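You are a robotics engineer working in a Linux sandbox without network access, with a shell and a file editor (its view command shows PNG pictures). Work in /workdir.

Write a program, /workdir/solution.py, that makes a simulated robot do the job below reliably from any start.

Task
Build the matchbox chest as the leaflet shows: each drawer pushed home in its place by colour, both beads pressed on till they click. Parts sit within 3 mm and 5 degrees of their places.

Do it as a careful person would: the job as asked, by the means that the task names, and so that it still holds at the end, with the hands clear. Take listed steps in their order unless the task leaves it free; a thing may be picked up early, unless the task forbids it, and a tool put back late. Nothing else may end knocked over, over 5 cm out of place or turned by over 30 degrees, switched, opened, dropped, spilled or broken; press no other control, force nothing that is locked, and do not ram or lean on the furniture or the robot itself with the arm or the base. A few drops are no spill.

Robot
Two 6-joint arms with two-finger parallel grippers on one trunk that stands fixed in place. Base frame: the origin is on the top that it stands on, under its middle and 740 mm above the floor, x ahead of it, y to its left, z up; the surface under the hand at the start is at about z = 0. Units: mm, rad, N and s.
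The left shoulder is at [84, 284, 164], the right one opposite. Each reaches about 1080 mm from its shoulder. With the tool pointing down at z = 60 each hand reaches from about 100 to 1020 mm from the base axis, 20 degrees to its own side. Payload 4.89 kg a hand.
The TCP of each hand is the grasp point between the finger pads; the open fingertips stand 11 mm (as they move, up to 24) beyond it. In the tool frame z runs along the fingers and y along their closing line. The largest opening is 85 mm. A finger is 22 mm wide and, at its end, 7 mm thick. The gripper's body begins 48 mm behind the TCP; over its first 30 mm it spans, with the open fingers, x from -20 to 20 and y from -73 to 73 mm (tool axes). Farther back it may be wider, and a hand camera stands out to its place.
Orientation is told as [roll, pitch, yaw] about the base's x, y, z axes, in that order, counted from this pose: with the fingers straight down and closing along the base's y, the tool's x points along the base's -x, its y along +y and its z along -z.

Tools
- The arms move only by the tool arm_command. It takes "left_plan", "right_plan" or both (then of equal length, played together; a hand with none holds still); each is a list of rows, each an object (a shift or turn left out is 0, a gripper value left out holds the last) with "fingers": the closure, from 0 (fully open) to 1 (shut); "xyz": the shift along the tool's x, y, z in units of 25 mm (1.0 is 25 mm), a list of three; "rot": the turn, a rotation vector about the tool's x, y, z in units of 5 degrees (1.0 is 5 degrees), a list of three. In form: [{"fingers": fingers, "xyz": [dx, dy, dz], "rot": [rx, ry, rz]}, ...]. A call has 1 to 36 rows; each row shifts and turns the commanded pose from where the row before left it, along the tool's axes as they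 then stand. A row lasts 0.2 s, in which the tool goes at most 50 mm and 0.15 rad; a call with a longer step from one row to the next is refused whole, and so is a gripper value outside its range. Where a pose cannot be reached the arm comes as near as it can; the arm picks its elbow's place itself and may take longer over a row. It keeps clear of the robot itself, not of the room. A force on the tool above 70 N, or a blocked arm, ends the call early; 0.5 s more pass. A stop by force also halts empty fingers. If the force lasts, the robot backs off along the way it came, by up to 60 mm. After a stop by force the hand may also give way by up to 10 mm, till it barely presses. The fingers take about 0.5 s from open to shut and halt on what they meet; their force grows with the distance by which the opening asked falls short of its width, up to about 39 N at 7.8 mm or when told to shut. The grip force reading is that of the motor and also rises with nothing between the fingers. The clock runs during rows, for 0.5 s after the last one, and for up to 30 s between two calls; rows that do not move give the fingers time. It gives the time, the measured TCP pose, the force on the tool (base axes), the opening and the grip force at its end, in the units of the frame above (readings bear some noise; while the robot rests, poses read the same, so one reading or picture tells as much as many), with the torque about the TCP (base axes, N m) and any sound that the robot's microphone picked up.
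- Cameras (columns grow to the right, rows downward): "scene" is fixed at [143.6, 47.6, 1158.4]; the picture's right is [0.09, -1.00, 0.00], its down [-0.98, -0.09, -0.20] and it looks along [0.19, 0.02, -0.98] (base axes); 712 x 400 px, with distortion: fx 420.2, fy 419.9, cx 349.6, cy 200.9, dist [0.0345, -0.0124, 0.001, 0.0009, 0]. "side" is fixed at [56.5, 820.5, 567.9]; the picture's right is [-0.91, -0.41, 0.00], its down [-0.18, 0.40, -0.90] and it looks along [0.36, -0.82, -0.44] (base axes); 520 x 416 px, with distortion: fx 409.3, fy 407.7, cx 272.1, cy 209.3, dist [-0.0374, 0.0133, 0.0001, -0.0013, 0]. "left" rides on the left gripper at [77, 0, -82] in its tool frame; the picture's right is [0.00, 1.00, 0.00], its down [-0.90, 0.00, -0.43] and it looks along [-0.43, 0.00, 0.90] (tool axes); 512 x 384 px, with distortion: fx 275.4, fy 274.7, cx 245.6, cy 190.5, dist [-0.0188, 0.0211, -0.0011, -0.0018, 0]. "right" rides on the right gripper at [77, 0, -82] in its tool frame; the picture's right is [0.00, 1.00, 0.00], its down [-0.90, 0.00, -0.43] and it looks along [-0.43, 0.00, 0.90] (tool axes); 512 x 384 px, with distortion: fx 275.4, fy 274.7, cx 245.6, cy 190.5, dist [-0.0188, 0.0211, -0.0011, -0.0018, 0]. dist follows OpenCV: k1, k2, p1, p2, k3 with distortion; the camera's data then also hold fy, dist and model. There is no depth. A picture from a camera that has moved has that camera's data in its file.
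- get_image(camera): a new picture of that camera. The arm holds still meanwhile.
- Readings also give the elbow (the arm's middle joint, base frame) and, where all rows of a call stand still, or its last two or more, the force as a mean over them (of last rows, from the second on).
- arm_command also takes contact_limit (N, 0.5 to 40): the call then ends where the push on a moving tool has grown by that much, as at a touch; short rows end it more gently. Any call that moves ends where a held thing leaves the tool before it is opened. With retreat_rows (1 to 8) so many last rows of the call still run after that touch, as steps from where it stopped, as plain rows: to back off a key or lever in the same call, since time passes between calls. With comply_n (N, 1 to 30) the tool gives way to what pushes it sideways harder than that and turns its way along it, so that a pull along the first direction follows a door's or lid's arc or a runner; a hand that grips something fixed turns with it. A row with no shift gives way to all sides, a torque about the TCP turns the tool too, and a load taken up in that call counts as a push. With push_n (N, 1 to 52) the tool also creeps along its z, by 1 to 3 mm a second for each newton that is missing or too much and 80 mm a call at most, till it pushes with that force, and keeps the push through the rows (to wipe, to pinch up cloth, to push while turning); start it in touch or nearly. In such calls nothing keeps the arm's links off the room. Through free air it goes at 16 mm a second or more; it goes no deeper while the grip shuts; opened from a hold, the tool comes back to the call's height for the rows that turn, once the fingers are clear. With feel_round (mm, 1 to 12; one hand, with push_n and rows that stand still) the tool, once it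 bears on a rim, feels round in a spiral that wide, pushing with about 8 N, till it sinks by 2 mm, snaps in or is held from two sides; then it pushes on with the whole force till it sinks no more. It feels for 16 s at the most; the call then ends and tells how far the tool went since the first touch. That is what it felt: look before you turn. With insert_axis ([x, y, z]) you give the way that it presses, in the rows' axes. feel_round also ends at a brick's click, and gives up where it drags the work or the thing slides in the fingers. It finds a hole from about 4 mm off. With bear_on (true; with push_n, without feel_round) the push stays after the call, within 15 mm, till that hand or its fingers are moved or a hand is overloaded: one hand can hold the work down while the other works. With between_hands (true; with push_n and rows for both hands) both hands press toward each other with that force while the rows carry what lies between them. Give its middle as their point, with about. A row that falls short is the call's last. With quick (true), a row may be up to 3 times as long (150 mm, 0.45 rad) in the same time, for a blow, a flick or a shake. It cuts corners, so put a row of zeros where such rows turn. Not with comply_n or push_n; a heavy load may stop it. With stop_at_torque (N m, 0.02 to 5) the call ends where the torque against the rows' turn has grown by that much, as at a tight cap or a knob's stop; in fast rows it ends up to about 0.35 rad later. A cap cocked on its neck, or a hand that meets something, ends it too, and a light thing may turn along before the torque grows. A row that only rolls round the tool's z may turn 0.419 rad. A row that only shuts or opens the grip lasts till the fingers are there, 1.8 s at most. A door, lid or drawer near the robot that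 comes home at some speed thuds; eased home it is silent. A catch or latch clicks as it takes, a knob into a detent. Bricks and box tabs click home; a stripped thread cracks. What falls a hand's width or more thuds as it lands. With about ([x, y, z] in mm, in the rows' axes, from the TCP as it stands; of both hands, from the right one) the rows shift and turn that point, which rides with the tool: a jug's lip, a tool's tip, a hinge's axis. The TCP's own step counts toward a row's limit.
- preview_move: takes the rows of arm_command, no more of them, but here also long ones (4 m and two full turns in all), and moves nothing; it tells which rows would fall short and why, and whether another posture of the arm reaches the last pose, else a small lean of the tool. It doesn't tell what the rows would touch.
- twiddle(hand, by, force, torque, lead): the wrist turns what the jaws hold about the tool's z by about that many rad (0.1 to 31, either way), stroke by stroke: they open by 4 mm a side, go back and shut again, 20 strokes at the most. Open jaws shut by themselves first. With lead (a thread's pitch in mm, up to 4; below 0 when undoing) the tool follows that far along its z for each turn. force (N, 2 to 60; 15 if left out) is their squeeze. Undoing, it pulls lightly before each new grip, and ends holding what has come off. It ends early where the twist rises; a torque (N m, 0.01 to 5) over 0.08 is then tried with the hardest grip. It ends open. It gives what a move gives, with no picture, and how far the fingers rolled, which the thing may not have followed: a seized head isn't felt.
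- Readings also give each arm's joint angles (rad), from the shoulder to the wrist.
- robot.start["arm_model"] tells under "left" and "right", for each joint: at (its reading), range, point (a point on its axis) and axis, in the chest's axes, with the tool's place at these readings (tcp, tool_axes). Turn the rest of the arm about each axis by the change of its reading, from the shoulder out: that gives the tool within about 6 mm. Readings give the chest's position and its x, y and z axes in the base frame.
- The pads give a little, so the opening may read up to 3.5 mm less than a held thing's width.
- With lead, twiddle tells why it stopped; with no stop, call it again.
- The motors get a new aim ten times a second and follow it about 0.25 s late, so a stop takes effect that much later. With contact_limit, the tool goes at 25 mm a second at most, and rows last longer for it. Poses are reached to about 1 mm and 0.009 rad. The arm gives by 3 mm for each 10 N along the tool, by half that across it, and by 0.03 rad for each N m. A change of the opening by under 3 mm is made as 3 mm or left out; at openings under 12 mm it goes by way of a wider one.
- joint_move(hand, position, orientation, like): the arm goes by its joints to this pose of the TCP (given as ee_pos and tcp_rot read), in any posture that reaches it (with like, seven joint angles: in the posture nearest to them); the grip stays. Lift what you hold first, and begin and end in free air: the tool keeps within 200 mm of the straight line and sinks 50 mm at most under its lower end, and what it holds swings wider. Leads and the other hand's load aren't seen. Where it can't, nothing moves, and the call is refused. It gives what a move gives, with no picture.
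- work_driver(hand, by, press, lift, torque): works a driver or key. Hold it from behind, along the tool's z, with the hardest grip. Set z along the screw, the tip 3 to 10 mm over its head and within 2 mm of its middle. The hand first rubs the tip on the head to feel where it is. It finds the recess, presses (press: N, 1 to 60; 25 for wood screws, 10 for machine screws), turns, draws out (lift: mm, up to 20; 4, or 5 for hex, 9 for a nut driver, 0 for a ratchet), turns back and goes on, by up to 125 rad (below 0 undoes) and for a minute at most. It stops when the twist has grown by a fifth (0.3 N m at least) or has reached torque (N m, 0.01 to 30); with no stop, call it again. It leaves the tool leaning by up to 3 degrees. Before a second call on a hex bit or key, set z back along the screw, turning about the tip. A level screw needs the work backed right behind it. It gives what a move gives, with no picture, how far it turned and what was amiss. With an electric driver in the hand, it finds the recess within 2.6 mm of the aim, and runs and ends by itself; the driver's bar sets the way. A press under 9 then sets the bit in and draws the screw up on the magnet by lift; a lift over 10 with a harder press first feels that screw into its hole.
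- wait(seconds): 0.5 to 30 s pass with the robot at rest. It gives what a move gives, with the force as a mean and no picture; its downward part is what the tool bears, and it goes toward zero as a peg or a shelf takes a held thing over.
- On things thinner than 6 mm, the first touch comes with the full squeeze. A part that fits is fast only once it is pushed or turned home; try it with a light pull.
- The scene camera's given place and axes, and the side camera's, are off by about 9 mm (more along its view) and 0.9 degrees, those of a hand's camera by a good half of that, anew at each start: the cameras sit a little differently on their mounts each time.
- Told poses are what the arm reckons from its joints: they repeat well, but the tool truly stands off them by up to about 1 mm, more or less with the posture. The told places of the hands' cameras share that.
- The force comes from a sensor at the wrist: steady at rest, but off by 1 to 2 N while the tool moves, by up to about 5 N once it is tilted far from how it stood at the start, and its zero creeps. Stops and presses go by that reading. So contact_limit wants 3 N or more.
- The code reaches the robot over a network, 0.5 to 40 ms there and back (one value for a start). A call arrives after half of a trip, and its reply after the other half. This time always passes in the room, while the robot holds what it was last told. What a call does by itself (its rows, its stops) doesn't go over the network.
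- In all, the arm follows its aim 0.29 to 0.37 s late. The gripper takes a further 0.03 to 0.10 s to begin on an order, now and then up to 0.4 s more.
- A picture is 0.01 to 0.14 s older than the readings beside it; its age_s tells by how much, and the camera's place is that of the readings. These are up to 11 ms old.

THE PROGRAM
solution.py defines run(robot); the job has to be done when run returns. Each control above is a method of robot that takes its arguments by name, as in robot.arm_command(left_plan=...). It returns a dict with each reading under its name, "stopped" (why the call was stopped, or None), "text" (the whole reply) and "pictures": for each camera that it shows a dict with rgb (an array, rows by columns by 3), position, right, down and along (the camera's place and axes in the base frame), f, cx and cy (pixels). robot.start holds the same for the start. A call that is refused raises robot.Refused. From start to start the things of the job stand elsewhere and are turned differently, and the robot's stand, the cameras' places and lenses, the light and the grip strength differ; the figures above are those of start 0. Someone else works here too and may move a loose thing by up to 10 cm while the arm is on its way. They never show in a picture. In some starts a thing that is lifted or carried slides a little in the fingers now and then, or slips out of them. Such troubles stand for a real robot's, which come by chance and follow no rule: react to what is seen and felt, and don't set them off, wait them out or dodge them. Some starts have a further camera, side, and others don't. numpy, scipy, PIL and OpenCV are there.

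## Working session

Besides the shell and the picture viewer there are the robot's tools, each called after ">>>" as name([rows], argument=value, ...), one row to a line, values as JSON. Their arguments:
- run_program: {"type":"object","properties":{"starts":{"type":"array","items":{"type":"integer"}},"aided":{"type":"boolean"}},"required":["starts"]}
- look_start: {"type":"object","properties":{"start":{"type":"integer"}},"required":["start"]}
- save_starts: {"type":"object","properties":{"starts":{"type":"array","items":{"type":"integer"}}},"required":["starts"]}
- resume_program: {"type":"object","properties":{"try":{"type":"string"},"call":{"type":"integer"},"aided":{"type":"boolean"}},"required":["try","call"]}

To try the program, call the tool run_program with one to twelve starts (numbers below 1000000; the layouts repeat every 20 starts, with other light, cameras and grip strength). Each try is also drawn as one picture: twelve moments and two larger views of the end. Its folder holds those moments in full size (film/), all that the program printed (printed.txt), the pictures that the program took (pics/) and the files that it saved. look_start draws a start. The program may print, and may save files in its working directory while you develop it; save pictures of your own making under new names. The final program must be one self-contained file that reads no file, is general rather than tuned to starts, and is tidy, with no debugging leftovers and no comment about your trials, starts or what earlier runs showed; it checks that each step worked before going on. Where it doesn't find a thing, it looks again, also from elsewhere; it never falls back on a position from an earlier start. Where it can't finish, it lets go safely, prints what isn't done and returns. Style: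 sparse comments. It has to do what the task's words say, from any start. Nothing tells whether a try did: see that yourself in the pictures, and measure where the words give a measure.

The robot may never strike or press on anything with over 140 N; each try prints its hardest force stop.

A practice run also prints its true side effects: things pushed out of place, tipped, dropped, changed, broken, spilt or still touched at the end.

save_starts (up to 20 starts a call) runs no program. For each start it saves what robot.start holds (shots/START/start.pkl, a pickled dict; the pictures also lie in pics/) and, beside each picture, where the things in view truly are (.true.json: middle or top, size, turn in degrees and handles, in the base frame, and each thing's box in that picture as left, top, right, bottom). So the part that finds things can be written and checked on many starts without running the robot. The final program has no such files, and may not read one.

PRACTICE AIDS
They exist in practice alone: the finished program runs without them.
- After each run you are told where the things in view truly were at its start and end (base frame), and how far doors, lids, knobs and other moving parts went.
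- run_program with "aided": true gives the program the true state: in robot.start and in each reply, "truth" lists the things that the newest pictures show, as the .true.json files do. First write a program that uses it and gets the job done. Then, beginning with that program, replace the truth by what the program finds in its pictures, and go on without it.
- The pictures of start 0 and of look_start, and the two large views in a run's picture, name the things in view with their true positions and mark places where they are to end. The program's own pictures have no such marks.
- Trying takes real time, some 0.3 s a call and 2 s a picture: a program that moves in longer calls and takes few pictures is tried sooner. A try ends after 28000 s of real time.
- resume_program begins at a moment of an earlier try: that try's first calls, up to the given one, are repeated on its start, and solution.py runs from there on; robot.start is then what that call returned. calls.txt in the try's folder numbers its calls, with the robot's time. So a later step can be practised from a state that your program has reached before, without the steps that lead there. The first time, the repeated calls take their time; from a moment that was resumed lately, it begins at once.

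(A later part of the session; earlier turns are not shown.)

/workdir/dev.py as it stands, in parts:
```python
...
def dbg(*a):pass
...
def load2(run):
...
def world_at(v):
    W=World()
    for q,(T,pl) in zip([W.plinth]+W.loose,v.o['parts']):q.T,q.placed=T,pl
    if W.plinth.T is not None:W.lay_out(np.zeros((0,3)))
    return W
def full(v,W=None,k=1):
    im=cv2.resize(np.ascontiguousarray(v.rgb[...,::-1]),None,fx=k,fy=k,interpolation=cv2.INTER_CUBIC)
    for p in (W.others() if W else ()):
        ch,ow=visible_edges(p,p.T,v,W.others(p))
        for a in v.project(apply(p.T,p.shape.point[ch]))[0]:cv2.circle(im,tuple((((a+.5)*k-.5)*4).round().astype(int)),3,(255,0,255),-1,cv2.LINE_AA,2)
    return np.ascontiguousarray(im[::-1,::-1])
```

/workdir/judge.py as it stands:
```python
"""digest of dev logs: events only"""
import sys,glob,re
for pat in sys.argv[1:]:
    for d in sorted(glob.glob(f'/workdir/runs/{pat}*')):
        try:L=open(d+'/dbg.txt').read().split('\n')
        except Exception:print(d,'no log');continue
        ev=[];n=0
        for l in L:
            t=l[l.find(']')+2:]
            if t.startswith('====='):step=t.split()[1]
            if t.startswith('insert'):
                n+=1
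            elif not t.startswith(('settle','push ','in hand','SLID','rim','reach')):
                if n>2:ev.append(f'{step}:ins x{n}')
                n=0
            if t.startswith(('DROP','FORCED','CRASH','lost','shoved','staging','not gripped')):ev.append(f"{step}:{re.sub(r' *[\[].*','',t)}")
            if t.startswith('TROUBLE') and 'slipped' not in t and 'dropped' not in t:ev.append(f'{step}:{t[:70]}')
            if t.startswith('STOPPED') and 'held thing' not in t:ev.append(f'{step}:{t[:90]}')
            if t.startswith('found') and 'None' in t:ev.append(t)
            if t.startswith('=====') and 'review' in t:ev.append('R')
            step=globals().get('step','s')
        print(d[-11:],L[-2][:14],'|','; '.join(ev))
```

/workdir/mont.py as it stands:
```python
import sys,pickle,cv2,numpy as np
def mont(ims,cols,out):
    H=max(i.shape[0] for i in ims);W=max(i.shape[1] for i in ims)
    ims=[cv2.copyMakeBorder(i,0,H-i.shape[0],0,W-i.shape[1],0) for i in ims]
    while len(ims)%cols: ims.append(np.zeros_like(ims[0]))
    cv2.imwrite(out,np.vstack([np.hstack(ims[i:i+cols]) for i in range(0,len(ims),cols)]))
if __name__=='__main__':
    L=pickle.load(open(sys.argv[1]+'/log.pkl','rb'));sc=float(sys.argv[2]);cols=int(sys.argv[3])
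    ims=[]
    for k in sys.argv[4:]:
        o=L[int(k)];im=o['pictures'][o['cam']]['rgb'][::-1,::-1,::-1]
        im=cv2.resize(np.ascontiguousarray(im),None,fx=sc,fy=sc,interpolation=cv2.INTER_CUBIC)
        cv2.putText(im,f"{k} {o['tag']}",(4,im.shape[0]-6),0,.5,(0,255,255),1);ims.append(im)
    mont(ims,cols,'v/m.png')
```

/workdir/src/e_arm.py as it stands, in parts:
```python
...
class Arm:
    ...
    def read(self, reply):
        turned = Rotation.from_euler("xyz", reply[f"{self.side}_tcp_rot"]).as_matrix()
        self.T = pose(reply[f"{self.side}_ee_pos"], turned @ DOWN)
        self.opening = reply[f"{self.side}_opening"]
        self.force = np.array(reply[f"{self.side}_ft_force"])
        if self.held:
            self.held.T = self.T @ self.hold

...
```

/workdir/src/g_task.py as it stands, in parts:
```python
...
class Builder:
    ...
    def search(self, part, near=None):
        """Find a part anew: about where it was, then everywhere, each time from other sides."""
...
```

>>> run_program(starts=[30,28,31,32,33,34,35,36,37,38,39,41])

```text
start 30: the program ran to its end; ended at 1263 s after 933 calls; force stops 0; side effects: none; picture: runs/023_start30/film.png
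truly, at the start (base frame, mm): chest storey middle [474.0, 75.0, 26.0], turned -90.0 degrees; matchbox drawer middle [448.0, -257.0, 22.0], turned -139.0 degrees; matchbox drawer middle [439.0, -362.0, 22.0], turned -90.0 degrees; chest storey middle [376.0, 75.0, 26.0], turned -90.0 degrees; matchbox drawer middle [439.0, -481.0, 22.0], turned 93.0 degrees; matchbox drawer middle [332.0, -289.0, 22.0], turned -132.0 degrees; chest storey middle [203.0, 112.0, 23.0], turned -34.0 degrees; matchbox drawer middle [314.0, -362.0, 22.0], turned -90.0 degrees; matchbox drawer middle [335.0, -553.0, 18.0], turned -1.0 degrees; chest top middle [383.0, 233.0, 17.0], turned -160.0 degrees; crest middle [284.0, 225.0, 33.0], turned -90.0 degrees; corner bead middle [265.0, -99.0, 20.0], turned -102.0 degrees; corner bead middle [209.0, -149.0, 8.0], turned 123.0 degrees; chest kit leaflet middle [645.0, -134.0, 133.0], turned -92.0 degrees; chest plinth middle [389.0, -120.0, 68.0], turned -90.0 degrees; chest kit board middle [374.0, -120.0, 11.0], turned -90.0 degrees
truly, at the end (base frame, mm): chest storey middle [390.0, -120.0, 65.0], turned -90.0 degrees; matchbox drawer middle [384.0, -145.0, 64.0], turned -90.0 degrees; matchbox drawer middle [384.0, -96.0, 91.0], turned -90.0 degrees; chest storey middle [390.0, -121.0, 92.0], turned -90.0 degrees; matchbox drawer middle [384.0, -96.0, 64.0], turned -90.0 degrees; matchbox drawer middle [383.0, -96.0, 37.0], turned -90.0 degrees; chest storey middle [390.0, -120.0, 38.0], turned -90.0 degrees; matchbox drawer middle [384.0, -146.0, 37.0], turned -90.0 degrees; matchbox drawer middle [384.0, -146.0, 91.0], turned -90.0 degrees; chest top middle [390.0, -121.0, 110.0], turned -90.0 degrees; crest middle [408.0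, -121.0, 126.0], turned -90.0 degrees; corner bead middle [389.0, -178.0, 122.0], turned -131.0 degrees; corner bead middle [389.0, -63.0, 122.0], turned 123.0 degrees; beech block middle [284.0, -695.0, 14.0], turned -90.0 degrees; stain bottle middle [164.0, -682.0, 39.0], turned -90.0 degrees; wax brush middle [169.0, -762.0, 45.0], turned -90.0 degrees
storey 2: the storey slipped out of the fingers
The chest is built.

start 28: the program ran to its end; ended at 1706 s after 1434 calls; force stops 0; side effects: none; picture: runs/023_start28/film.png
truly, at the start (base frame, mm): chest storey middle [474.0, 125.0, 26.0], turned -90.0 degrees; matchbox drawer middle [403.0, -229.0, 22.0], turned -94.0 degrees; matchbox drawer middle [439.0, -312.0, 22.0], turned -90.0 degrees; chest storey middle [360.0, 127.0, 26.0], turned -171.0 degrees; matchbox drawer middle [375.0, -444.0, 22.0], turned -2.0 degrees; matchbox drawer middle [314.0, -220.0, 22.0], turned -90.0 degrees; chest storey middle [217.0, 140.0, 24.0], turned 108.0 degrees; matchbox drawer middle [314.0, -312.0, 22.0], turned -90.0 degrees; matchbox drawer middle [292.0, -411.0, 22.0], turned 50.0 degrees; chest top middle [388.0, 262.0, 17.0], turned 24.0 degrees; crest middle [284.0, 275.0, 33.0], turned -90.0 degrees; corner bead middle [164.0, 19.0, 8.0], turned 158.0 degrees; corner bead middle [198.0, -149.0, 8.0], turned 33.0 degrees; chest kit leaflet middle [641.0, -54.0, 133.0], turned -89.0 degrees; chest plinth middle [389.0, -70.0, 68.0], turned -90.0 degrees; chest kit board middle [374.0, -70.0, 11.0], turned -90.0 degrees
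truly, at the end (base frame, mm): chest storey middle [390.0, -70.0, 65.0], turned -90.0 degrees; matchbox drawer middle [384.0, -95.0, 64.0], turned -90.0 degrees; matchbox drawer middle [384.0, -45.0, 91.0], turned -90.0 degrees; chest storey middle [390.0, -70.0, 38.0], turned -90.0 degrees; matchbox drawer middle [384.0, -45.0, 64.0], turned -91.0 degrees; matchbox drawer middle [384.0, -44.0, 37.0], turned -90.0 degrees; chest storey middle [390.0, -70.0, 92.0], turned -90.0 degrees; matchbox drawer middle [384.0, -95.0, 37.0], turned -90.0 degrees; matchbox drawer middle [384.0, -95.0, 91.0], turned -90.0 degrees; chest top middle [390.0, -70.0, 110.0], turned -90.0 degrees; crest middle [408.0, -70.0, 126.0], turned -90.0 degrees; corner bead middle [389.0, -12.0, 122.0], turned 100.0 degrees; corner bead middle [389.0, -127.0, 122.0], turned -21.0 degrees; beech block middle [284.0, -645.0, 14.0], turned -90.0 degrees; stain bottle middle [164.0, -632.0, 39.0], turned -90.0 degrees; wax brush middle [169.0, -712.0, 45.0], turned -90.0 degrees
right bead: the bead slipped out of the fingers
right bead: the right arm finds no way to [374. 100.  60.]
right bead: the right arm finds no way to [373. 100.  60.]
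The chest is built.

start 31: the program ran to its end; ended at 1347 s after 1038 calls; force stops 0; side effects: none; picture: runs/023_start31/film.png
truly, at the start (base frame, mm): chest storey middle [474.0, 75.0, 26.0], turned -90.0 degrees; matchbox drawer middle [485.0, -242.0, 22.0], turned 0.0 degrees; matchbox drawer middle [428.0, -396.0, 22.0], turned -45.0 degrees; chest storey middle [376.0, 75.0, 26.0], turned -90.0 degrees; matchbox drawer middle [438.0, -490.0, 22.0], turned 96.0 degrees; matchbox drawer middle [315.0, -260.0, 22.0], turned 6.0 degrees; chest storey middle [182.0, -67.0, 21.0], turned 144.0 degrees; matchbox drawer middle [314.0, -362.0, 22.0], turned -90.0 degrees; matchbox drawer middle [314.0, -454.0, 22.0], turned -90.0 degrees; chest top middle [408.0, 260.0, 17.0], turned 93.0 degrees; crest middle [284.0, 225.0, 33.0], turned -90.0 degrees; corner bead middle [296.0, -20.0, 20.0], turned -84.0 degrees; corner bead middle [203.0, -154.0, 8.0], turned 0.0 degrees; chest kit leaflet middle [644.0, -135.0, 133.0], turned -89.0 degrees; chest plinth middle [389.0, -120.0, 68.0], turned -90.0 degrees; chest kit board middle [374.0, -120.0, 11.0], turned -90.0 degrees
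truly, at the end (base frame, mm): chest storey middle [390.0, -121.0, 65.0], turned -90.0 degrees; matchbox drawer middle [384.0, -146.0, 64.0], turned -90.0 degrees; matchbox drawer middle [384.0, -96.0, 91.0], turned -89.0 degrees; chest storey middle [390.0, -121.0, 92.0], turned -90.0 degrees; matchbox drawer middle [384.0, -96.0, 64.0], turned -90.0 degrees; matchbox drawer middle [384.0, -96.0, 37.0], turned -90.0 degrees; chest storey middle [390.0, -121.0, 38.0], turned -90.0 degrees; matchbox drawer middle [384.0, -146.0, 37.0], turned -90.0 degrees; matchbox drawer middle [384.0, -145.0, 91.0], turned -90.0 degrees; chest top middle [390.0, -121.0, 110.0], turned -90.0 degrees; crest middle [408.0, -121.0, 126.0], turned -90.0 degrees; corner bead middle [389.0, -63.0, 122.0], turned -81.0 degrees; corner bead middle [389.0, -178.0, 122.0], turned 0.0 degrees; beech block middle [284.0, -695.0, 14.0], turned -90.0 degrees; stain bottle middle [164.0, -682.0, 39.0], turned -90.0 degrees
storey 1: the storey slipped out of the fingers
top: the top slipped out of the fingers
green drawer of storey 3: the green drawer slipped out of the fingers
The chest is built.

start 32: the program ran to its end; ended at 1246 s after 1029 calls; force stops 0; side effects: none; picture: runs/023_start32/film.png
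truly, at the start (base frame, mm): chest storey middle [423.0, -27.0, 26.0], turned -91.0 degrees; matchbox drawer middle [390.0, -260.0, 22.0], turned 12.0 degrees; matchbox drawer middle [389.0, -362.0, 22.0], turned -90.0 degrees; chest storey middle [326.0, 75.0, 26.0], turned -90.0 degrees; matchbox drawer middle [425.0, -497.0, 22.0], turned 43.0 degrees; matchbox drawer middle [249.0, -245.0, 22.0], turned -127.0 degrees; chest storey middle [148.0, 117.0, 22.0], turned -133.0 degrees; matchbox drawer middle [269.0, -340.0, 22.0], turned 176.0 degrees; matchbox drawer middle [272.0, -529.0, 22.0], turned 89.0 degrees; chest top middle [342.0, 261.0, 17.0], turned -47.0 degrees; crest middle [234.0, 225.0, 33.0], turned -90.0 degrees; corner bead middle [142.0, -45.0, 9.0], turned -2.0 degrees; corner bead middle [130.0, -168.0, 8.0], turned 149.0 degrees; chest kit leaflet middle [589.0, -120.0, 133.0], turned -90.0 degrees; chest plinth middle [339.0, -120.0, 68.0], turned -90.0 degrees; chest kit board middle [324.0, -120.0, 11.0], turned -90.0 degrees
truly, at the end (base frame, mm): chest storey middle [340.0, -120.0, 92.0], turned -90.0 degrees; matchbox drawer middle [334.0, -144.0, 64.0], turned -90.0 degrees; matchbox drawer middle [334.0, -95.0, 91.0], turned -90.0 degrees; chest storey middle [340.0, -120.0, 38.0], turned -90.0 degrees; matchbox drawer middle [334.0, -95.0, 64.0], turned -90.0 degrees; matchbox drawer middle [334.0, -95.0, 37.0], turned -90.0 degrees; chest storey middle [340.0, -120.0, 65.0], turned -90.0 degrees; matchbox drawer middle [334.0, -145.0, 37.0], turned -90.0 degrees; matchbox drawer middle [334.0, -144.0, 91.0], turned -90.0 degrees; chest top middle [340.0, -120.0, 110.0], turned -90.0 degrees; crest middle [358.0,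 -119.0, 126.0], turned -90.0 degrees; corner bead middle [339.0, -178.0, 122.0], turned 164.0 degrees; corner bead middle [339.0, -63.0, 122.0], turned 89.0 degrees; beech block middle [234.0, -695.0, 14.0], turned -90.0 degrees; stain bottle middle [114.0, -682.0, 39.0], turned -90.0 degrees; match carton middle [629.0, -720.0, 25.0], turned -85.0 degrees
right bead: the bead slipped out of the fingers
red drawer of storey 2: the red drawer slipped out of the fingers
The chest is built.

start 33: the program ran to its end; ended at 1091 s after 855 calls; force stops 0; side effects: none; picture: runs/023_start33/film.png
truly, at the start (base frame, mm): chest storey middle [474.0, 75.0, 26.0], turned -90.0 degrees; matchbox drawer middle [396.0, -294.0, 22.0], turned -96.0 degrees; matchbox drawer middle [439.0, -362.0, 22.0], turned -90.0 degrees; chest storey middle [376.0, 75.0, 26.0], turned -90.0 degrees; matchbox drawer middle [468.0, -503.0, 22.0], turned 18.0 degrees; matchbox drawer middle [301.0, -286.0, 22.0], turned 123.0 degrees; chest storey middle [212.0, 62.0, 24.0], turned 149.0 degrees; matchbox drawer middle [314.0, -362.0, 22.0], turned -90.0 degrees; matchbox drawer middle [303.0, -493.0, 22.0], turned -97.0 degrees; chest top middle [497.0, 288.0, 17.0], turned -75.0 degrees; crest middle [284.0, 225.0, 33.0], turned -90.0 degrees; corner bead middle [183.0, -166.0, 8.0], turned 15.0 degrees; corner bead middle [237.0, -232.0, 20.0], turned -5.0 degrees; chest kit leaflet middle [642.0, -146.0, 133.0], turned -91.0 degrees; chest plinth middle [389.0, -120.0, 68.0], turned -90.0 degrees; chest kit board middle [374.0, -120.0, 11.0], turned -90.0 degrees
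truly, at the end (base frame, mm): chest storey middle [390.0, -119.0, 92.0], turned -90.0 degrees; matchbox drawer middle [384.0, -94.0, 37.0], turned -90.0 degrees; matchbox drawer middle [384.0, -144.0, 37.0], turned -90.0 degrees; chest storey middle [390.0, -119.0, 65.0], turned -90.0 degrees; matchbox drawer middle [384.0, -94.0, 64.0], turned -90.0 degrees; matchbox drawer middle [384.0, -144.0, 64.0], turned -90.0 degrees; chest storey middle [390.0, -119.0, 38.0], turned -90.0 degrees; matchbox drawer middle [384.0, -95.0, 91.0], turned -90.0 degrees; matchbox drawer middle [384.0, -145.0, 91.0], turned -90.0 degrees; chest top middle [390.0, -119.0, 110.0], turned -90.0 degrees; crest middle [408.0, -119.0, 126.0], turned -90.0 degrees; corner bead middle [389.0, -177.0, 122.0], turned -20.0 degrees; corner bead middle [389.0, -62.0, 122.0], turned -35.0 degrees; beech block middle [284.0, -695.0, 14.0], turned -90.0 degrees; stain bottle middle [164.0, -682.0, 39.0], turned -90.0 degrees; wax brush middle [169.0, -762.0, 45.0], turned -90.0 degrees
The chest is built.

start 34: the program ran to its end; ended at 1175 s after 872 calls; force stops 0; side effects: none; picture: runs/023_start34/film.png
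truly, at the start (base frame, mm): chest storey middle [494.0, 36.0, 26.0], turned 89.0 degrees; matchbox drawer middle [471.0, -291.0, 22.0], turned 105.0 degrees; matchbox drawer middle [439.0, -362.0, 22.0], turned -90.0 degrees; chest storey middle [402.0, 72.0, 26.0], turned -84.0 degrees; matchbox drawer middle [439.0, -454.0, 22.0], turned -90.0 degrees; matchbox drawer middle [290.0, -223.0, 22.0], turned -90.0 degrees; chest storey middle [217.0, 8.0, 25.0], turned 179.0 degrees; matchbox drawer middle [309.0, -334.0, 22.0], turned 92.0 degrees; matchbox drawer middle [250.0, -493.0, 22.0], turned 9.0 degrees; chest top middle [382.0, 237.0, 17.0], turned -123.0 degrees; crest middle [284.0, 225.0, 33.0], turned -90.0 degrees; corner bead middle [183.0, -122.0, 8.0], turned 134.0 degrees; corner bead middle [182.0, -198.0, 8.0], turned -53.0 degrees; chest kit leaflet middle [639.0, -123.0, 133.0], turned -89.0 degrees; chest plinth middle [389.0, -120.0, 68.0], turned -90.0 degrees; chest kit board middle [374.0, -120.0, 11.0], turned -90.0 degrees
truly, at the end (base frame, mm): chest storey middle [390.0, -120.0, 92.0], turned -90.0 degrees; matchbox drawer middle [384.0, -94.0, 37.0], turned -90.0 degrees; matchbox drawer middle [384.0, -145.0, 37.0], turned -90.0 degrees; chest storey middle [390.0, -120.0, 65.0], turned -90.0 degrees; matchbox drawer middle [384.0, -94.0, 64.0], turned -90.0 degrees; matchbox drawer middle [384.0, -144.0, 64.0], turned -90.0 degrees; chest storey middle [390.0, -120.0, 38.0], turned -90.0 degrees; matchbox drawer middle [384.0, -95.0, 91.0], turned -90.0 degrees; matchbox drawer middle [384.0, -145.0, 91.0], turned -90.0 degrees; chest top middle [390.0, -120.0, 110.0], turned -90.0 degrees; crest middle [408.0, -120.0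, 126.0], turned -90.0 degrees; corner bead middle [389.0, -62.0, 122.0], turned 108.0 degrees; corner bead middle [389.0, -177.0, 122.0], turned -81.0 degrees; beech block middle [284.0, -695.0, 14.0], turned -90.0 degrees; stain bottle middle [164.0, -682.0, 39.0], turned -90.0 degrees
The chest is built.

start 35: the program ran to its end; ended at 1173 s after 922 calls; force stops 0; side effects: none; picture: runs/023_start35/film.png
truly, at the start (base frame, mm): chest storey middle [474.0, 75.0, 26.0], turned -90.0 degrees; matchbox drawer middle [473.0, -210.0, 22.0], turned -155.0 degrees; matchbox drawer middle [414.0, -349.0, 22.0], turned 169.0 degrees; chest storey middle [376.0, 75.0, 26.0], turned -90.0 degrees; matchbox drawer middle [439.0, -454.0, 22.0], turned -90.0 degrees; matchbox drawer middle [326.0, -257.0, 22.0], turned 13.0 degrees; chest storey middle [190.0, 220.0, 14.0], turned 89.0 degrees; matchbox drawer middle [280.0, -373.0, 22.0], turned -145.0 degrees; matchbox drawer middle [325.0, -493.0, 22.0], turned -141.0 degrees; chest top middle [378.0, 260.0, 17.0], turned -34.0 degrees; crest middle [284.0, 225.0, 33.0], turned -90.0 degrees; corner bead middle [229.0, -76.0, 20.0], turned 24.0 degrees; corner bead middle [197.0, -173.0, 8.0], turned 40.0 degrees; chest kit leaflet middle [643.0, -181.0, 133.0], turned -92.0 degrees; chest plinth middle [389.0, -120.0, 68.0], turned -90.0 degrees; chest kit board middle [374.0, -120.0, 11.0], turned -90.0 degrees
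truly, at the end (base frame, mm): chest storey middle [390.0, -121.0, 65.0], turned -90.0 degrees; matchbox drawer middle [384.0, -146.0, 64.0], turned -90.0 degrees; matchbox drawer middle [384.0, -146.0, 37.0], turned -91.0 degrees; chest storey middle [390.0, -120.0, 38.0], turned -90.0 degrees; matchbox drawer middle [384.0, -145.0, 91.0], turned -90.0 degrees; matchbox drawer middle [384.0, -95.0, 37.0], turned -90.0 degrees; chest storey middle [390.0, -121.0, 92.0], turned -90.0 degrees; matchbox drawer middle [384.0, -96.0, 91.0], turned -90.0 degrees; matchbox drawer middle [384.0, -96.0, 64.0], turned -90.0 degrees; chest top middle [390.0, -121.0, 110.0], turned -90.0 degrees; crest middle [408.0, -121.0, 126.0], turned -90.0 degrees; corner bead middle [389.0, -178.0, 122.0], turned -6.0 degrees; corner bead middle [389.0, -63.0, 122.0], turned 11.0 degrees; beech block middle [284.0, -695.0, 14.0], turned -90.0 degrees; stain bottle middle [164.0, -682.0, 39.0], turned -90.0 degrees; oil bottle middle [97.0, -762.0, 36.0], turned -90.0 degrees
The chest is built.

start 36: the program ran to its end; ended at 1281 s after 997 calls; force stops 0; side effects: none; picture: runs/023_start36/film.png
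truly, at the start (base frame, mm): chest storey middle [474.0, 75.0, 26.0], turned -90.0 degrees; matchbox drawer middle [452.0, -296.0, 22.0], turned 94.0 degrees; matchbox drawer middle [465.0, -382.0, 22.0], turned -122.0 degrees; chest storey middle [362.0, 101.0, 26.0], turned -1.0 degrees; matchbox drawer middle [339.0, -437.0, 22.0], turned -117.0 degrees; matchbox drawer middle [314.0, -270.0, 22.0], turned -90.0 degrees; chest storey middle [165.0, 33.0, 20.0], turned -133.0 degrees; matchbox drawer middle [314.0, -362.0, 22.0], turned -90.0 degrees; matchbox drawer middle [293.0, -530.0, 22.0], turned -120.0 degrees; chest top middle [427.0, 268.0, 17.0], turned 169.0 degrees; crest middle [284.0, 225.0, 33.0], turned -90.0 degrees; corner bead middle [198.0, -71.0, 8.0], turned -161.0 degrees; corner bead middle [270.0, -207.0, 20.0], turned 127.0 degrees; chest kit leaflet middle [639.0, -120.0, 133.0], turned -90.0 degrees; chest plinth middle [389.0, -120.0, 68.0], turned -90.0 degrees; chest kit board middle [374.0, -120.0, 11.0], turned -90.0 degrees
truly, at the end (base frame, mm): chest storey middle [390.0, -120.0, 92.0], turned -90.0 degrees; matchbox drawer middle [384.0, -95.0, 37.0], turned -90.0 degrees; matchbox drawer middle [384.0, -95.0, 91.0], turned -90.0 degrees; chest storey middle [390.0, -120.0, 65.0], turned -90.0 degrees; matchbox drawer middle [384.0, -95.0, 64.0], turned -90.0 degrees; matchbox drawer middle [384.0, -145.0, 64.0], turned -90.0 degrees; chest storey middle [390.0, -120.0, 38.0], turned -90.0 degrees; matchbox drawer middle [384.0, -145.0, 37.0], turned -90.0 degrees; matchbox drawer middle [384.0, -145.0, 91.0], turned -90.0 degrees; chest top middle [390.0, -120.0, 110.0], turned -90.0 degrees; crest middle [408.0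, -119.0, 126.0], turned -90.0 degrees; corner bead middle [389.0, -177.0, 122.0], turned 161.0 degrees; corner bead middle [389.0, -62.0, 122.0], turned 99.0 degrees; beech block middle [284.0, -695.0, 14.0], turned -90.0 degrees; stain bottle middle [164.0, -682.0, 39.0], turned -90.0 degrees; burnisher middle [89.0, -682.0, 39.0], turned -90.0 degrees
blue drawer of storey 1: the blue drawer doesn't go in
The chest is built.

start 37: the program ran to its end; ended at 1243 s after 973 calls; force stops 0; side effects: none; picture: runs/023_start37/film.png
truly, at the start (base frame, mm): chest storey middle [474.0, 125.0, 26.0], turned -90.0 degrees; matchbox drawer middle [384.0, -194.0, 22.0], turned 114.0 degrees; matchbox drawer middle [402.0, -305.0, 22.0], turned 54.0 degrees; chest storey middle [384.0, 123.0, 26.0], turned 86.0 degrees; matchbox drawer middle [395.0, -430.0, 22.0], turned -13.0 degrees; matchbox drawer middle [277.0, -175.0, 22.0], turned 176.0 degrees; chest storey middle [228.0, 77.0, 26.0], turned -67.0 degrees; matchbox drawer middle [233.0, -266.0, 22.0], turned -36.0 degrees; matchbox drawer middle [289.0, -402.0, 22.0], turned 111.0 degrees; chest top middle [450.0, 363.0, 14.0], turned -163.0 degrees; crest middle [284.0, 275.0, 33.0], turned -90.0 degrees; corner bead middle [201.0, -19.0, 8.0], turned -68.0 degrees; corner bead middle [200.0, -91.0, 8.0], turned 65.0 degrees; chest kit leaflet middle [646.0, -26.0, 133.0], turned -89.0 degrees; chest plinth middle [389.0, -70.0, 68.0], turned -90.0 degrees; chest kit board middle [374.0, -70.0, 11.0], turned -90.0 degrees
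truly, at the end (base frame, mm): chest storey middle [390.0, -69.0, 92.0], turned -90.0 degrees; matchbox drawer middle [384.0, -94.0, 64.0], turned -90.0 degrees; matchbox drawer middle [384.0, -94.0, 37.0], turned -90.0 degrees; chest storey middle [390.0, -69.0, 65.0], turned -90.0 degrees; matchbox drawer middle [384.0, -94.0, 91.0], turned -90.0 degrees; matchbox drawer middle [384.0, -44.0, 37.0], turned -90.0 degrees; chest storey middle [390.0, -69.0, 38.0], turned -90.0 degrees; matchbox drawer middle [384.0, -44.0, 91.0], turned -90.0 degrees; matchbox drawer middle [384.0, -44.0, 64.0], turned -90.0 degrees; chest top middle [390.0, -69.0, 110.0], turned -90.0 degrees; crest middle [408.0, -69.0, 126.0], turned -90.0 degrees; corner bead middle [389.0, -127.0, 122.0], turned -106.0 degrees; corner bead middle [389.0, -12.0, 122.0], turned 32.0 degrees; beech block middle [284.0, -645.0, 14.0], turned -90.0 degrees; stain bottle middle [164.0, -632.0, 39.0], turned -90.0 degrees; wax brush middle [169.0, -712.0, 45.0], turned -90.0 degrees
The chest is built.

start 38: the program ran to its end; ended at 1539 s after 1153 calls; force stops 0; side effects: none; picture: runs/023_start38/film.png
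truly, at the start (base frame, mm): chest storey middle [474.0, 75.0, 26.0], turned -90.0 degrees; matchbox drawer middle [481.0, -233.0, 22.0], turned 135.0 degrees; matchbox drawer middle [421.0, -385.0, 22.0], turned 80.0 degrees; chest storey middle [376.0, 75.0, 26.0], turned -90.0 degrees; matchbox drawer middle [446.0, -484.0, 22.0], turned -161.0 degrees; matchbox drawer middle [313.0, -253.0, 22.0], turned 134.0 degrees; chest storey middle [162.0, 20.0, 20.0], turned -33.0 degrees; matchbox drawer middle [314.0, -362.0, 22.0], turned -90.0 degrees; matchbox drawer middle [280.0, -463.0, 22.0], turned -156.0 degrees; chest top middle [397.0, 231.0, 17.0], turned -90.0 degrees; crest middle [284.0, 225.0, 33.0], turned -90.0 degrees; corner bead middle [203.0, -84.0, 8.0], turned 62.0 degrees; corner bead middle [165.0, -141.0, 8.0], turned -21.0 degrees; chest kit leaflet middle [646.0, -9.0, 133.0], turned -91.0 degrees; chest plinth middle [389.0, -120.0, 68.0], turned -90.0 degrees; chest kit board middle [374.0, -120.0, 11.0], turned -90.0 degrees
truly, at the end (base frame, mm): chest storey middle [390.0, -119.0, 92.0], turned 90.0 degrees; matchbox drawer middle [383.0, -94.0, 37.0], turned -90.0 degrees; matchbox drawer middle [384.0, -94.0, 91.0], turned -90.0 degrees; chest storey middle [390.0, -120.0, 38.0], turned -90.0 degrees; matchbox drawer middle [383.0, -94.0, 64.0], turned -90.0 degrees; matchbox drawer middle [383.0, -145.0, 64.0], turned -90.0 degrees; chest storey middle [390.0, -120.0, 65.0], turned -90.0 degrees; matchbox drawer middle [384.0, -145.0, 37.0], turned -90.0 degrees; matchbox drawer middle [384.0, -144.0, 91.0], turned -90.0 degrees; chest top middle [390.0, -119.0, 110.0], turned -90.0 degrees; crest middle [408.0, -119.0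, 126.0], turned -90.0 degrees; corner bead middle [389.0, -177.0, 122.0], turned 66.0 degrees; corner bead middle [389.0, -62.0, 122.0], turned -52.0 degrees; beech block middle [284.0, -695.0, 14.0], turned -90.0 degrees; stain bottle middle [164.0, -682.0, 39.0], turned -90.0 degrees; wax brush middle [169.0, -762.0, 45.0], turned -90.0 degrees
storey 2: the storey is not in its seat
The chest is built.

start 39: the program ran to its end; ended at 1374 s after 1068 calls; force stops 0; side effects: none; picture: runs/023_start39/film.png
truly, at the start (base frame, mm): chest storey middle [436.0, 136.0, 26.0], turned -81.0 degrees; matchbox drawer middle [442.0, -190.0, 22.0], turned -170.0 degrees; matchbox drawer middle [376.0, -319.0, 22.0], turned 158.0 degrees; chest storey middle [326.0, 125.0, 26.0], turned -90.0 degrees; matchbox drawer middle [373.0, -416.0, 22.0], turned 126.0 degrees; matchbox drawer middle [275.0, -193.0, 22.0], turned -96.0 degrees; chest storey middle [128.0, 196.0, 21.0], turned 140.0 degrees; matchbox drawer middle [264.0, -355.0, 22.0], turned 162.0 degrees; matchbox drawer middle [273.0, -478.0, 22.0], turned -34.0 degrees; chest top middle [430.0, 297.0, 17.0], turned 161.0 degrees; crest middle [234.0, 275.0, 33.0], turned -90.0 degrees; corner bead middle [182.0, -66.0, 20.0], turned -135.0 degrees; corner bead middle [186.0, -130.0, 20.0], turned -134.0 degrees; chest kit leaflet middle [598.0, -87.0, 133.0], turned -91.0 degrees; windmill kit board middle [534.0, -70.0, 729.0], turned -90.0 degrees; chest plinth middle [339.0, -70.0, 68.0], turned -90.0 degrees
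truly, at the end (base frame, mm): chest storey middle [340.0, -69.0, 65.0], turned -90.0 degrees; matchbox drawer middle [334.0, -94.0, 64.0], turned -90.0 degrees; matchbox drawer middle [334.0, -94.0, 37.0], turned -90.0 degrees; chest storey middle [340.0, -69.0, 38.0], turned -90.0 degrees; matchbox drawer middle [334.0, -44.0, 64.0], turned -90.0 degrees; matchbox drawer middle [334.0, -44.0, 37.0], turned -90.0 degrees; chest storey middle [340.0, -69.0, 92.0], turned -90.0 degrees; matchbox drawer middle [334.0, -44.0, 91.0], turned -90.0 degrees; matchbox drawer middle [334.0, -94.0, 91.0], turned -90.0 degrees; chest top middle [340.0, -69.0, 110.0], turned -90.0 degrees; crest middle [358.0, -69.0, 126.0], turned -90.0 degrees; corner bead middle [339.0, -127.0, 122.0], turned -165.0 degrees; corner bead middle [339.0, -12.0, 122.0], turned -164.0 degrees; beech block middle [234.0, -645.0, 14.0], turned -90.0 degrees; stain bottle middle [114.0, -632.0, 39.0], turned -90.0 degrees; match carton middle [629.0, -670.0, 25.0], turned -85.0 degrees
green drawer of storey 1: the green drawer slipped out of the fingers
The chest is built.

start 41: the program ran to its end; ended at 1290 s after 964 calls; force stops 0; side effects: none; picture: runs/023_start41/film.png
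truly, at the start (base frame, mm): chest storey middle [493.0, 41.0, 26.0], turned 93.0 degrees; matchbox drawer middle [476.0, -288.0, 22.0], turned -156.0 degrees; matchbox drawer middle [439.0, -362.0, 22.0], turned -90.0 degrees; chest storey middle [376.0, 75.0, 26.0], turned -90.0 degrees; matchbox drawer middle [409.0, -427.0, 22.0], turned 95.0 degrees; matchbox drawer middle [314.0, -270.0, 22.0], turned -90.0 degrees; chest storey middle [248.0, 40.0, 26.0], turned 38.0 degrees; matchbox drawer middle [315.0, -386.0, 22.0], turned 88.0 degrees; matchbox drawer middle [340.0, -520.0, 22.0], turned 77.0 degrees; chest top middle [391.0, 260.0, 17.0], turned -88.0 degrees; crest middle [284.0, 225.0, 33.0], turned -90.0 degrees; corner bead middle [190.0, -124.0, 8.0], turned -82.0 degrees; corner bead middle [293.0, -197.0, 20.0], turned -65.0 degrees; chest kit leaflet middle [646.0, -113.0, 133.0], turned -91.0 degrees; chest plinth middle [389.0, -120.0, 68.0], turned -90.0 degrees; chest kit board middle [374.0, -120.0, 11.0], turned -90.0 degrees
truly, at the end (base frame, mm): chest storey middle [390.0, -121.0, 38.0], turned -90.0 degrees; matchbox drawer middle [384.0, -146.0, 64.0], turned -90.0 degrees; matchbox drawer middle [384.0, -95.0, 91.0], turned -90.0 degrees; chest storey middle [390.0, -121.0, 65.0], turned -90.0 degrees; matchbox drawer middle [384.0, -146.0, 91.0], turned -90.0 degrees; matchbox drawer middle [384.0, -96.0, 37.0], turned -90.0 degrees; chest storey middle [390.0, -121.0, 92.0], turned -90.0 degrees; matchbox drawer middle [384.0, -146.0, 37.0], turned -90.0 degrees; matchbox drawer middle [384.0, -96.0, 64.0], turned -90.0 degrees; chest top middle [390.0, -121.0, 110.0], turned -90.0 degrees; crest middle [408.0, -121.0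, 126.0], turned -90.0 degrees; corner bead middle [389.0, -178.0, 122.0], turned -111.0 degrees; corner bead middle [389.0, -63.0, 122.0], turned -96.0 degrees; beech block middle [284.0, -695.0, 14.0], turned -90.0 degrees; stain bottle middle [164.0, -682.0, 39.0], turned -90.0 degrees; wax brush middle [169.0, -762.0, 45.0], turned -90.0 degrees
storey 1: the storey slipped out of the fingers
crest: the crest slipped out of the fingers
The chest is built.
```

```bash
cd /workdir; python3 judge.py 023; cut -c1-150 runs/023_start38/dbg.txt | awk '/===== 1 /,/===== 3 /' | grep -v "support\|reach\|best\|settle" | head -70
```

```text
023_start28 [1434 1706s p1 | 0:lost storey; 2:ins x3; 5:DROP bead; 5:staging bead right; 5:TROUBLE the right arm finds no way to [374. 100.  60.]; 5:staging bead right; 5:TROUBLE the right arm finds no way to [374. 100.  60.]; 5:staging bead right; 5:TROUBLE the right arm finds no way to [373. 100.  60.]; 5:staging bead right; 5:TROUBLE the right arm finds no way to [374. 100.  60.]; 5:staging bead right; 5:TROUBLE the right arm finds no way to [374. 100.  60.]; R; review:staging bead right; R
023_start30 [933 1263s p16 | 1:DROP storey; 10:staging blue drawer right; R
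023_start31 [1038 1347s p1 | 0:DROP storey; 3:DROP top; 3:ins x3; 11:DROP green drawer; 11:staging green drawer right; R
023_start32 [1029 1246s p1 | 5:staging bead left; 5:DROP bead; 5:staging bead left; 9:DROP red drawer; R
023_start33 [855 1091s p14 | 2:ins x3; 9:staging red drawer right; R
023_start34 [872 1175s p15 | 7:lost blue drawer; R
023_start35 [922 1173s p15 | 8:staging green drawer right; 10:staging blue drawer right; R
023_start36 [997 1281s p17 | 5:lost bead; 7:ins x15; 7:TROUBLE the blue drawer doesn't go in; R
023_start37 [973 1243s p16 | 10:staging blue drawer right; 11:staging green drawer right; R
023_start38 [1153 1539s p2 | 1:TROUBLE the storey is not in its seat; 2:lost storey; 8:ins x9; 9:staging red drawer right; 10:staging blue drawer right; R
023_start39 [1068 1374s p1 | 5:not gripped 6.4; 5:lost bead; 8:DROP green drawer; 9:staging red drawer right; R
023_start41 [964 1290s p17 | 0:lost storey; 0:DROP storey; 2:ins x4; 6:DROP crest; 11:staging green drawer right; 11:lost green drawer; R
[144 186s p40] ===== 1 storey 2
[150 196s p42] examined storey [473.5  76.   25.6] y-90 t1 0.88 2
[152 196s p42] plan left cost 0.0 72 [-90.  -0.  -1.] [-90.  -0.   0.]
[152 196s p42] chest [ 389.   -119.4    11.89] -0.03 0.62
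[155 200s p43] hover storey [ 5.99 -0.    0.05] [5.99 0.4 ] 0.31
[158 206s p43] down [-0.37 -0.21 -0.76] [ 0.  -0.3 -0.3]
[160 208s p43] grab storey 58 58.1
[164 213s p44] in hand storey 0 2 [ 0.2  -0.   -0.28] [0.26 0.01 0.  ] 0.29
[169 222s p44] insert storey (0, 0) left 9.2 short 0 [-0.45 -0.67  9.2 ] [ 0.1 -1.  -1.3]
[175 234s p44] insert storey (1, 0) left 0.9 short 0 [ 1.25 -2.12  0.9 ] [ 0.4 -1.5  0.7]
[187 243s p47] chest [ 388.76 -119.28   12.77] -0.0 0.16
[187 243s p47] verify storey 0.0 [ 1.24 -0.54 -9.22] 3.3 0.1
[187 243s p47] TROUBLE the storey is not in its seat
[197 251s p50] chest [ 389.19 -119.52   12.63] -0.26 0.13
[197 251s p50] verify storey 0.0 [ 1.19  0.77 -1.5 ] 3.3 0.04
[211 274s p54] found again storey [ 297.  -588.    35.1] y0 t91
[220 293s p56] examined storey [162.   21.2  20.1] y-32 t5 0.94 2
[222 293s p56] plan left cost 1.2 72 [-32.  -8.   3.] [-90. -12.   0.]
[222 293s p56] chest [ 388.76 -118.67   11.79] 0.08 0.35
[225 298s p57] hover storey [-0.09 -0.16 -0.33] [0.38 0.1 ] 0.94
[228 303s p57] down [-0.07  0.42 -0.61] [ 0.  -0.8  0.2]
[230 306s p57] grab storey 58 58.1
[234 310s p58] in hand storey 0 2 [ 0.12 -0.13 -0.23] [ 0.11  0.   -0.06] 0.83
[239 320s p58] insert storey (0, 0) left -0.55 short 0 [ 0.18 -0.23 -0.55] [ 0.  -4.3  2.5]
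[251 330s p61] chest [ 389.01 -118.34   12.09] -0.23 0.49
[251 330s p61] verify storey 0.0 [0.05 0.07 0.04] 0.2 0.67
[251 330s p61] ===== 2 storey 3
[259 346s p63] examined storey [ 297.  -588.    35.1] y0 t91 -0.02 2
[259 346s p63] lost storey [ 297.  -588.    35.1] y0 t91
[324 449s p83] found again storey [504.1 -86.9  25.6] y96 t1
[330 460s p85] examined storey [504.3 -87.2  25.3] y96 t0 0.91 2
[332 460s p85] plan right cost 0.0 72 [96.  0.  0.] [-90.  -0.   0.]
[341 469s p88] chest [ 388.6  -118.75   11.27] -0.19 0.49
[344 475s p89] hover storey [-0.3  -0.25 -0.17] [0.42 0.13] 0.85
[347 480s p89] down [ 0.63 -0.64  0.43] [-0.6  0.   0.4]
[349 482s p89] grab storey 58 58.1
[353 490s p90] in hand storey 0 2 [-0.22  0.35 -0.7 ] [ 0.34 -0.01  0.22] 0.79
[356 497s p90] insert storey (0, 0) left -0.3 short 0 [-0.16 -0.54 -0.3 ] [-0.5  0.   0.5]
[368 506s p93] chest [ 388.49 -118.96   11.43] 0.0 0.64
[368 506s p93] verify storey 0.0 [0.01 0.21 0.04] 0.1 0.82
[368 506s p93] ===== 3 top
```

```bash
cd /workdir && cat > t30.py <<'E'
import glob,re,numpy as np
H={};I={}
for f in sorted(glob.glob('runs/02[0-9]*/dbg.txt')):
    L=open(f).read().split('\n')
    for i,l in enumerate(L):
        m=re.search(r'hover (.*?) \[(.*?)\] \[(.*?)\] (\S+)',l)
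        if m:H.setdefault(m[1].split()[-1],[]).append((float(m[4]),float(m[3].split()[0]),f[6:8]+f[14:16].strip('/'),'L' if 'lost' in L[i+1] else ''))
        m=re.search(r'in hand (.*?) (\S+) (\S+) \[(.*?)\] \[(.*?)\] (\S+)',l)
        if m and 'in hand' not in L[i+1]:I.setdefault(m[1].split()[-1],[]).append(float(m[6]))
for k,v in H.items():
    v.sort();print(k,len(v),'low',[(a,round(b,1),c+d) for a,b,c,d in v[:14]],'\n   far',[(a,round(b,1),c+d) for a,b,c,d in sorted(v,key=lambda x:-x[1])[:7]])
for k,v in I.items():print('in hand',k,len(v),sorted(v)[:8])
from dev import *
V,c=load2('023_start38')
mont([full(V[i],world_at(V[i])) for i in (42,43)],2,'v/m.png')
E
python3 t30.py
```

```text
storey 147 low [(0.0, 0.0, '2021L'), (0.0, 0.0, '2220L'), (0.0, 0.0, '2222L'), (0.0, 0.1, '2014L'), (0.01, 0.5, '2328L'), (0.02, 1.5, '2223L'), (0.03, 0.3, '217L'), (0.15, 0.9, '2018L'), (0.18, 4.3, '2230L'), (0.31, 6.0, '2338'), (0.82, 0.9, '2014'), (0.82, 1.2, '2117'), (0.83, 0.6, '217'), (0.83, 1.2, '217')] 
   far [(0.31, 6.0, '2338'), (0.18, 4.3, '2230L'), (0.85, 1.6, '2334'), (0.02, 1.5, '2223L'), (0.89, 1.4, '2014'), (0.85, 1.2, '2112'), (0.83, 1.2, '217')]
top 38 low [(0.89, 0.3, '2013'), (0.89, 0.3, '2227'), (0.9, 0.4, '2337'), (0.91, 0.3, '2018'), (0.91, 0.4, '2026'), (0.92, 0.3, '2339'), (0.92, 0.3, '2333'), (0.92, 0.4, '217'), (0.92, 0.5, '2224'), (0.93, 0.4, '217'), (0.93, 0.4, '2338'), (0.93, 0.6, '2332'), (0.93, 0.6, '2011'), (0.93, 0.6, '2019')] 
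   far [(0.95, 0.9, '2229'), (0.95, 0.6, '2331'), (0.93, 0.6, '2334'), (0.95, 0.6, '2335'), (0.93, 0.6, '2011'), (0.93, 0.6, '2019'), (0.95, 0.6, '213')]
bead 96 low [(0.59, 0.8, '2227'), (0.6, 0.2, '2229'), (0.6, 0.4, '2229'), (0.61, 0.5, '2229'), (0.63, 0.2, '2229'), (0.64, 0.4, '2229'), (0.67, 0.3, '2229'), (0.67, 0.4, '217'), (0.68, 0.4, '2332'), (0.68, 0.6, '2332'), (0.69, 0.5, '2229'), (0.71, 0.4, '2328'), (0.72, 0.3, '218'), (0.72, 0.4, '2229')] 
   far [(0.59, 0.8, '2227'), (0.74, 0.7, '2328'), (0.74, 0.7, '2229'), (0.76, 0.7, '2229'), (0.76, 0.7, '2328'), (0.8, 0.7, '2229'), (0.74, 0.7, '2332')]
crest 38 low [(0.28, 0.6, '217'), (0.28, 0.7, '2229'), (0.29, 0.4, '217'), (0.3, 0.4, '2222'), (0.31, 0.1, '2331'), (0.31, 0.4, '2019'), (0.31, 0.5, '2220'), (0.32, 0.4, '2014'), (0.32, 0.5, '2117'), (0.32, 0.5, '2341'), (0.32, 0.5, '2223'), (0.33, 0.0, '2115'), (0.33, 0.1, '2341'), (0.33, 0.3, '2328')] 
   far [(0.81, 0.8, '213'), (0.36, 0.7, '2227'), (0.28, 0.7, '2229'), (0.38, 0.7, '2337'), (0.28, 0.6, '217'), (0.33, 0.6, '213'), (0.35, 0.6, '218')]
drawer 256 low [(0.0, 0.0, '2013L'), (0.0, 0.0, '2341L'), (0.0, 0.0, '2334L'), (0.49, 0.5, '213'), (0.51, 0.5, '213'), (0.51, 1.9, '213'), (0.52, 1.6, '213'), (0.58, 0.1, '2021'), (0.6, 0.4, '2115'), (0.6, 0.5, '213'), (0.62, 0.2, '2334'), (0.62, 0.6, '2014'), (0.63, 0.3, '2220'), (0.64, 0.4, '2014')] 
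   far [(0.51, 1.9, '213'), (0.52, 1.6, '213'), (0.73, 0.9, '2339'), (0.68, 0.8, '213'), (0.7, 0.8, '2331'), (0.71, 0.8, '2117'), (0.7, 0.8, '2338')]
in hand blue 31 [0.45, 0.47, 0.54, 0.54, 0.54, 0.55, 0.56, 0.57]
in hand green 35 [0.48, 0.5, 0.51, 0.54, 0.54, 0.54, 0.54, 0.55]
in hand red 29 [0.47, 0.48, 0.5, 0.52, 0.53, 0.58, 0.59, 0.59]
in hand storey 59 [0.29, 0.75, 0.75, 0.75, 0.75, 0.75, 0.75, 0.76]
in hand top 19 [0.75, 0.77, 0.78, 0.78, 0.78, 0.79, 0.79, 0.8]
in hand drawer 133 [0.43, 0.44, 0.44, 0.44, 0.44, 0.45, 0.46, 0.46]
```

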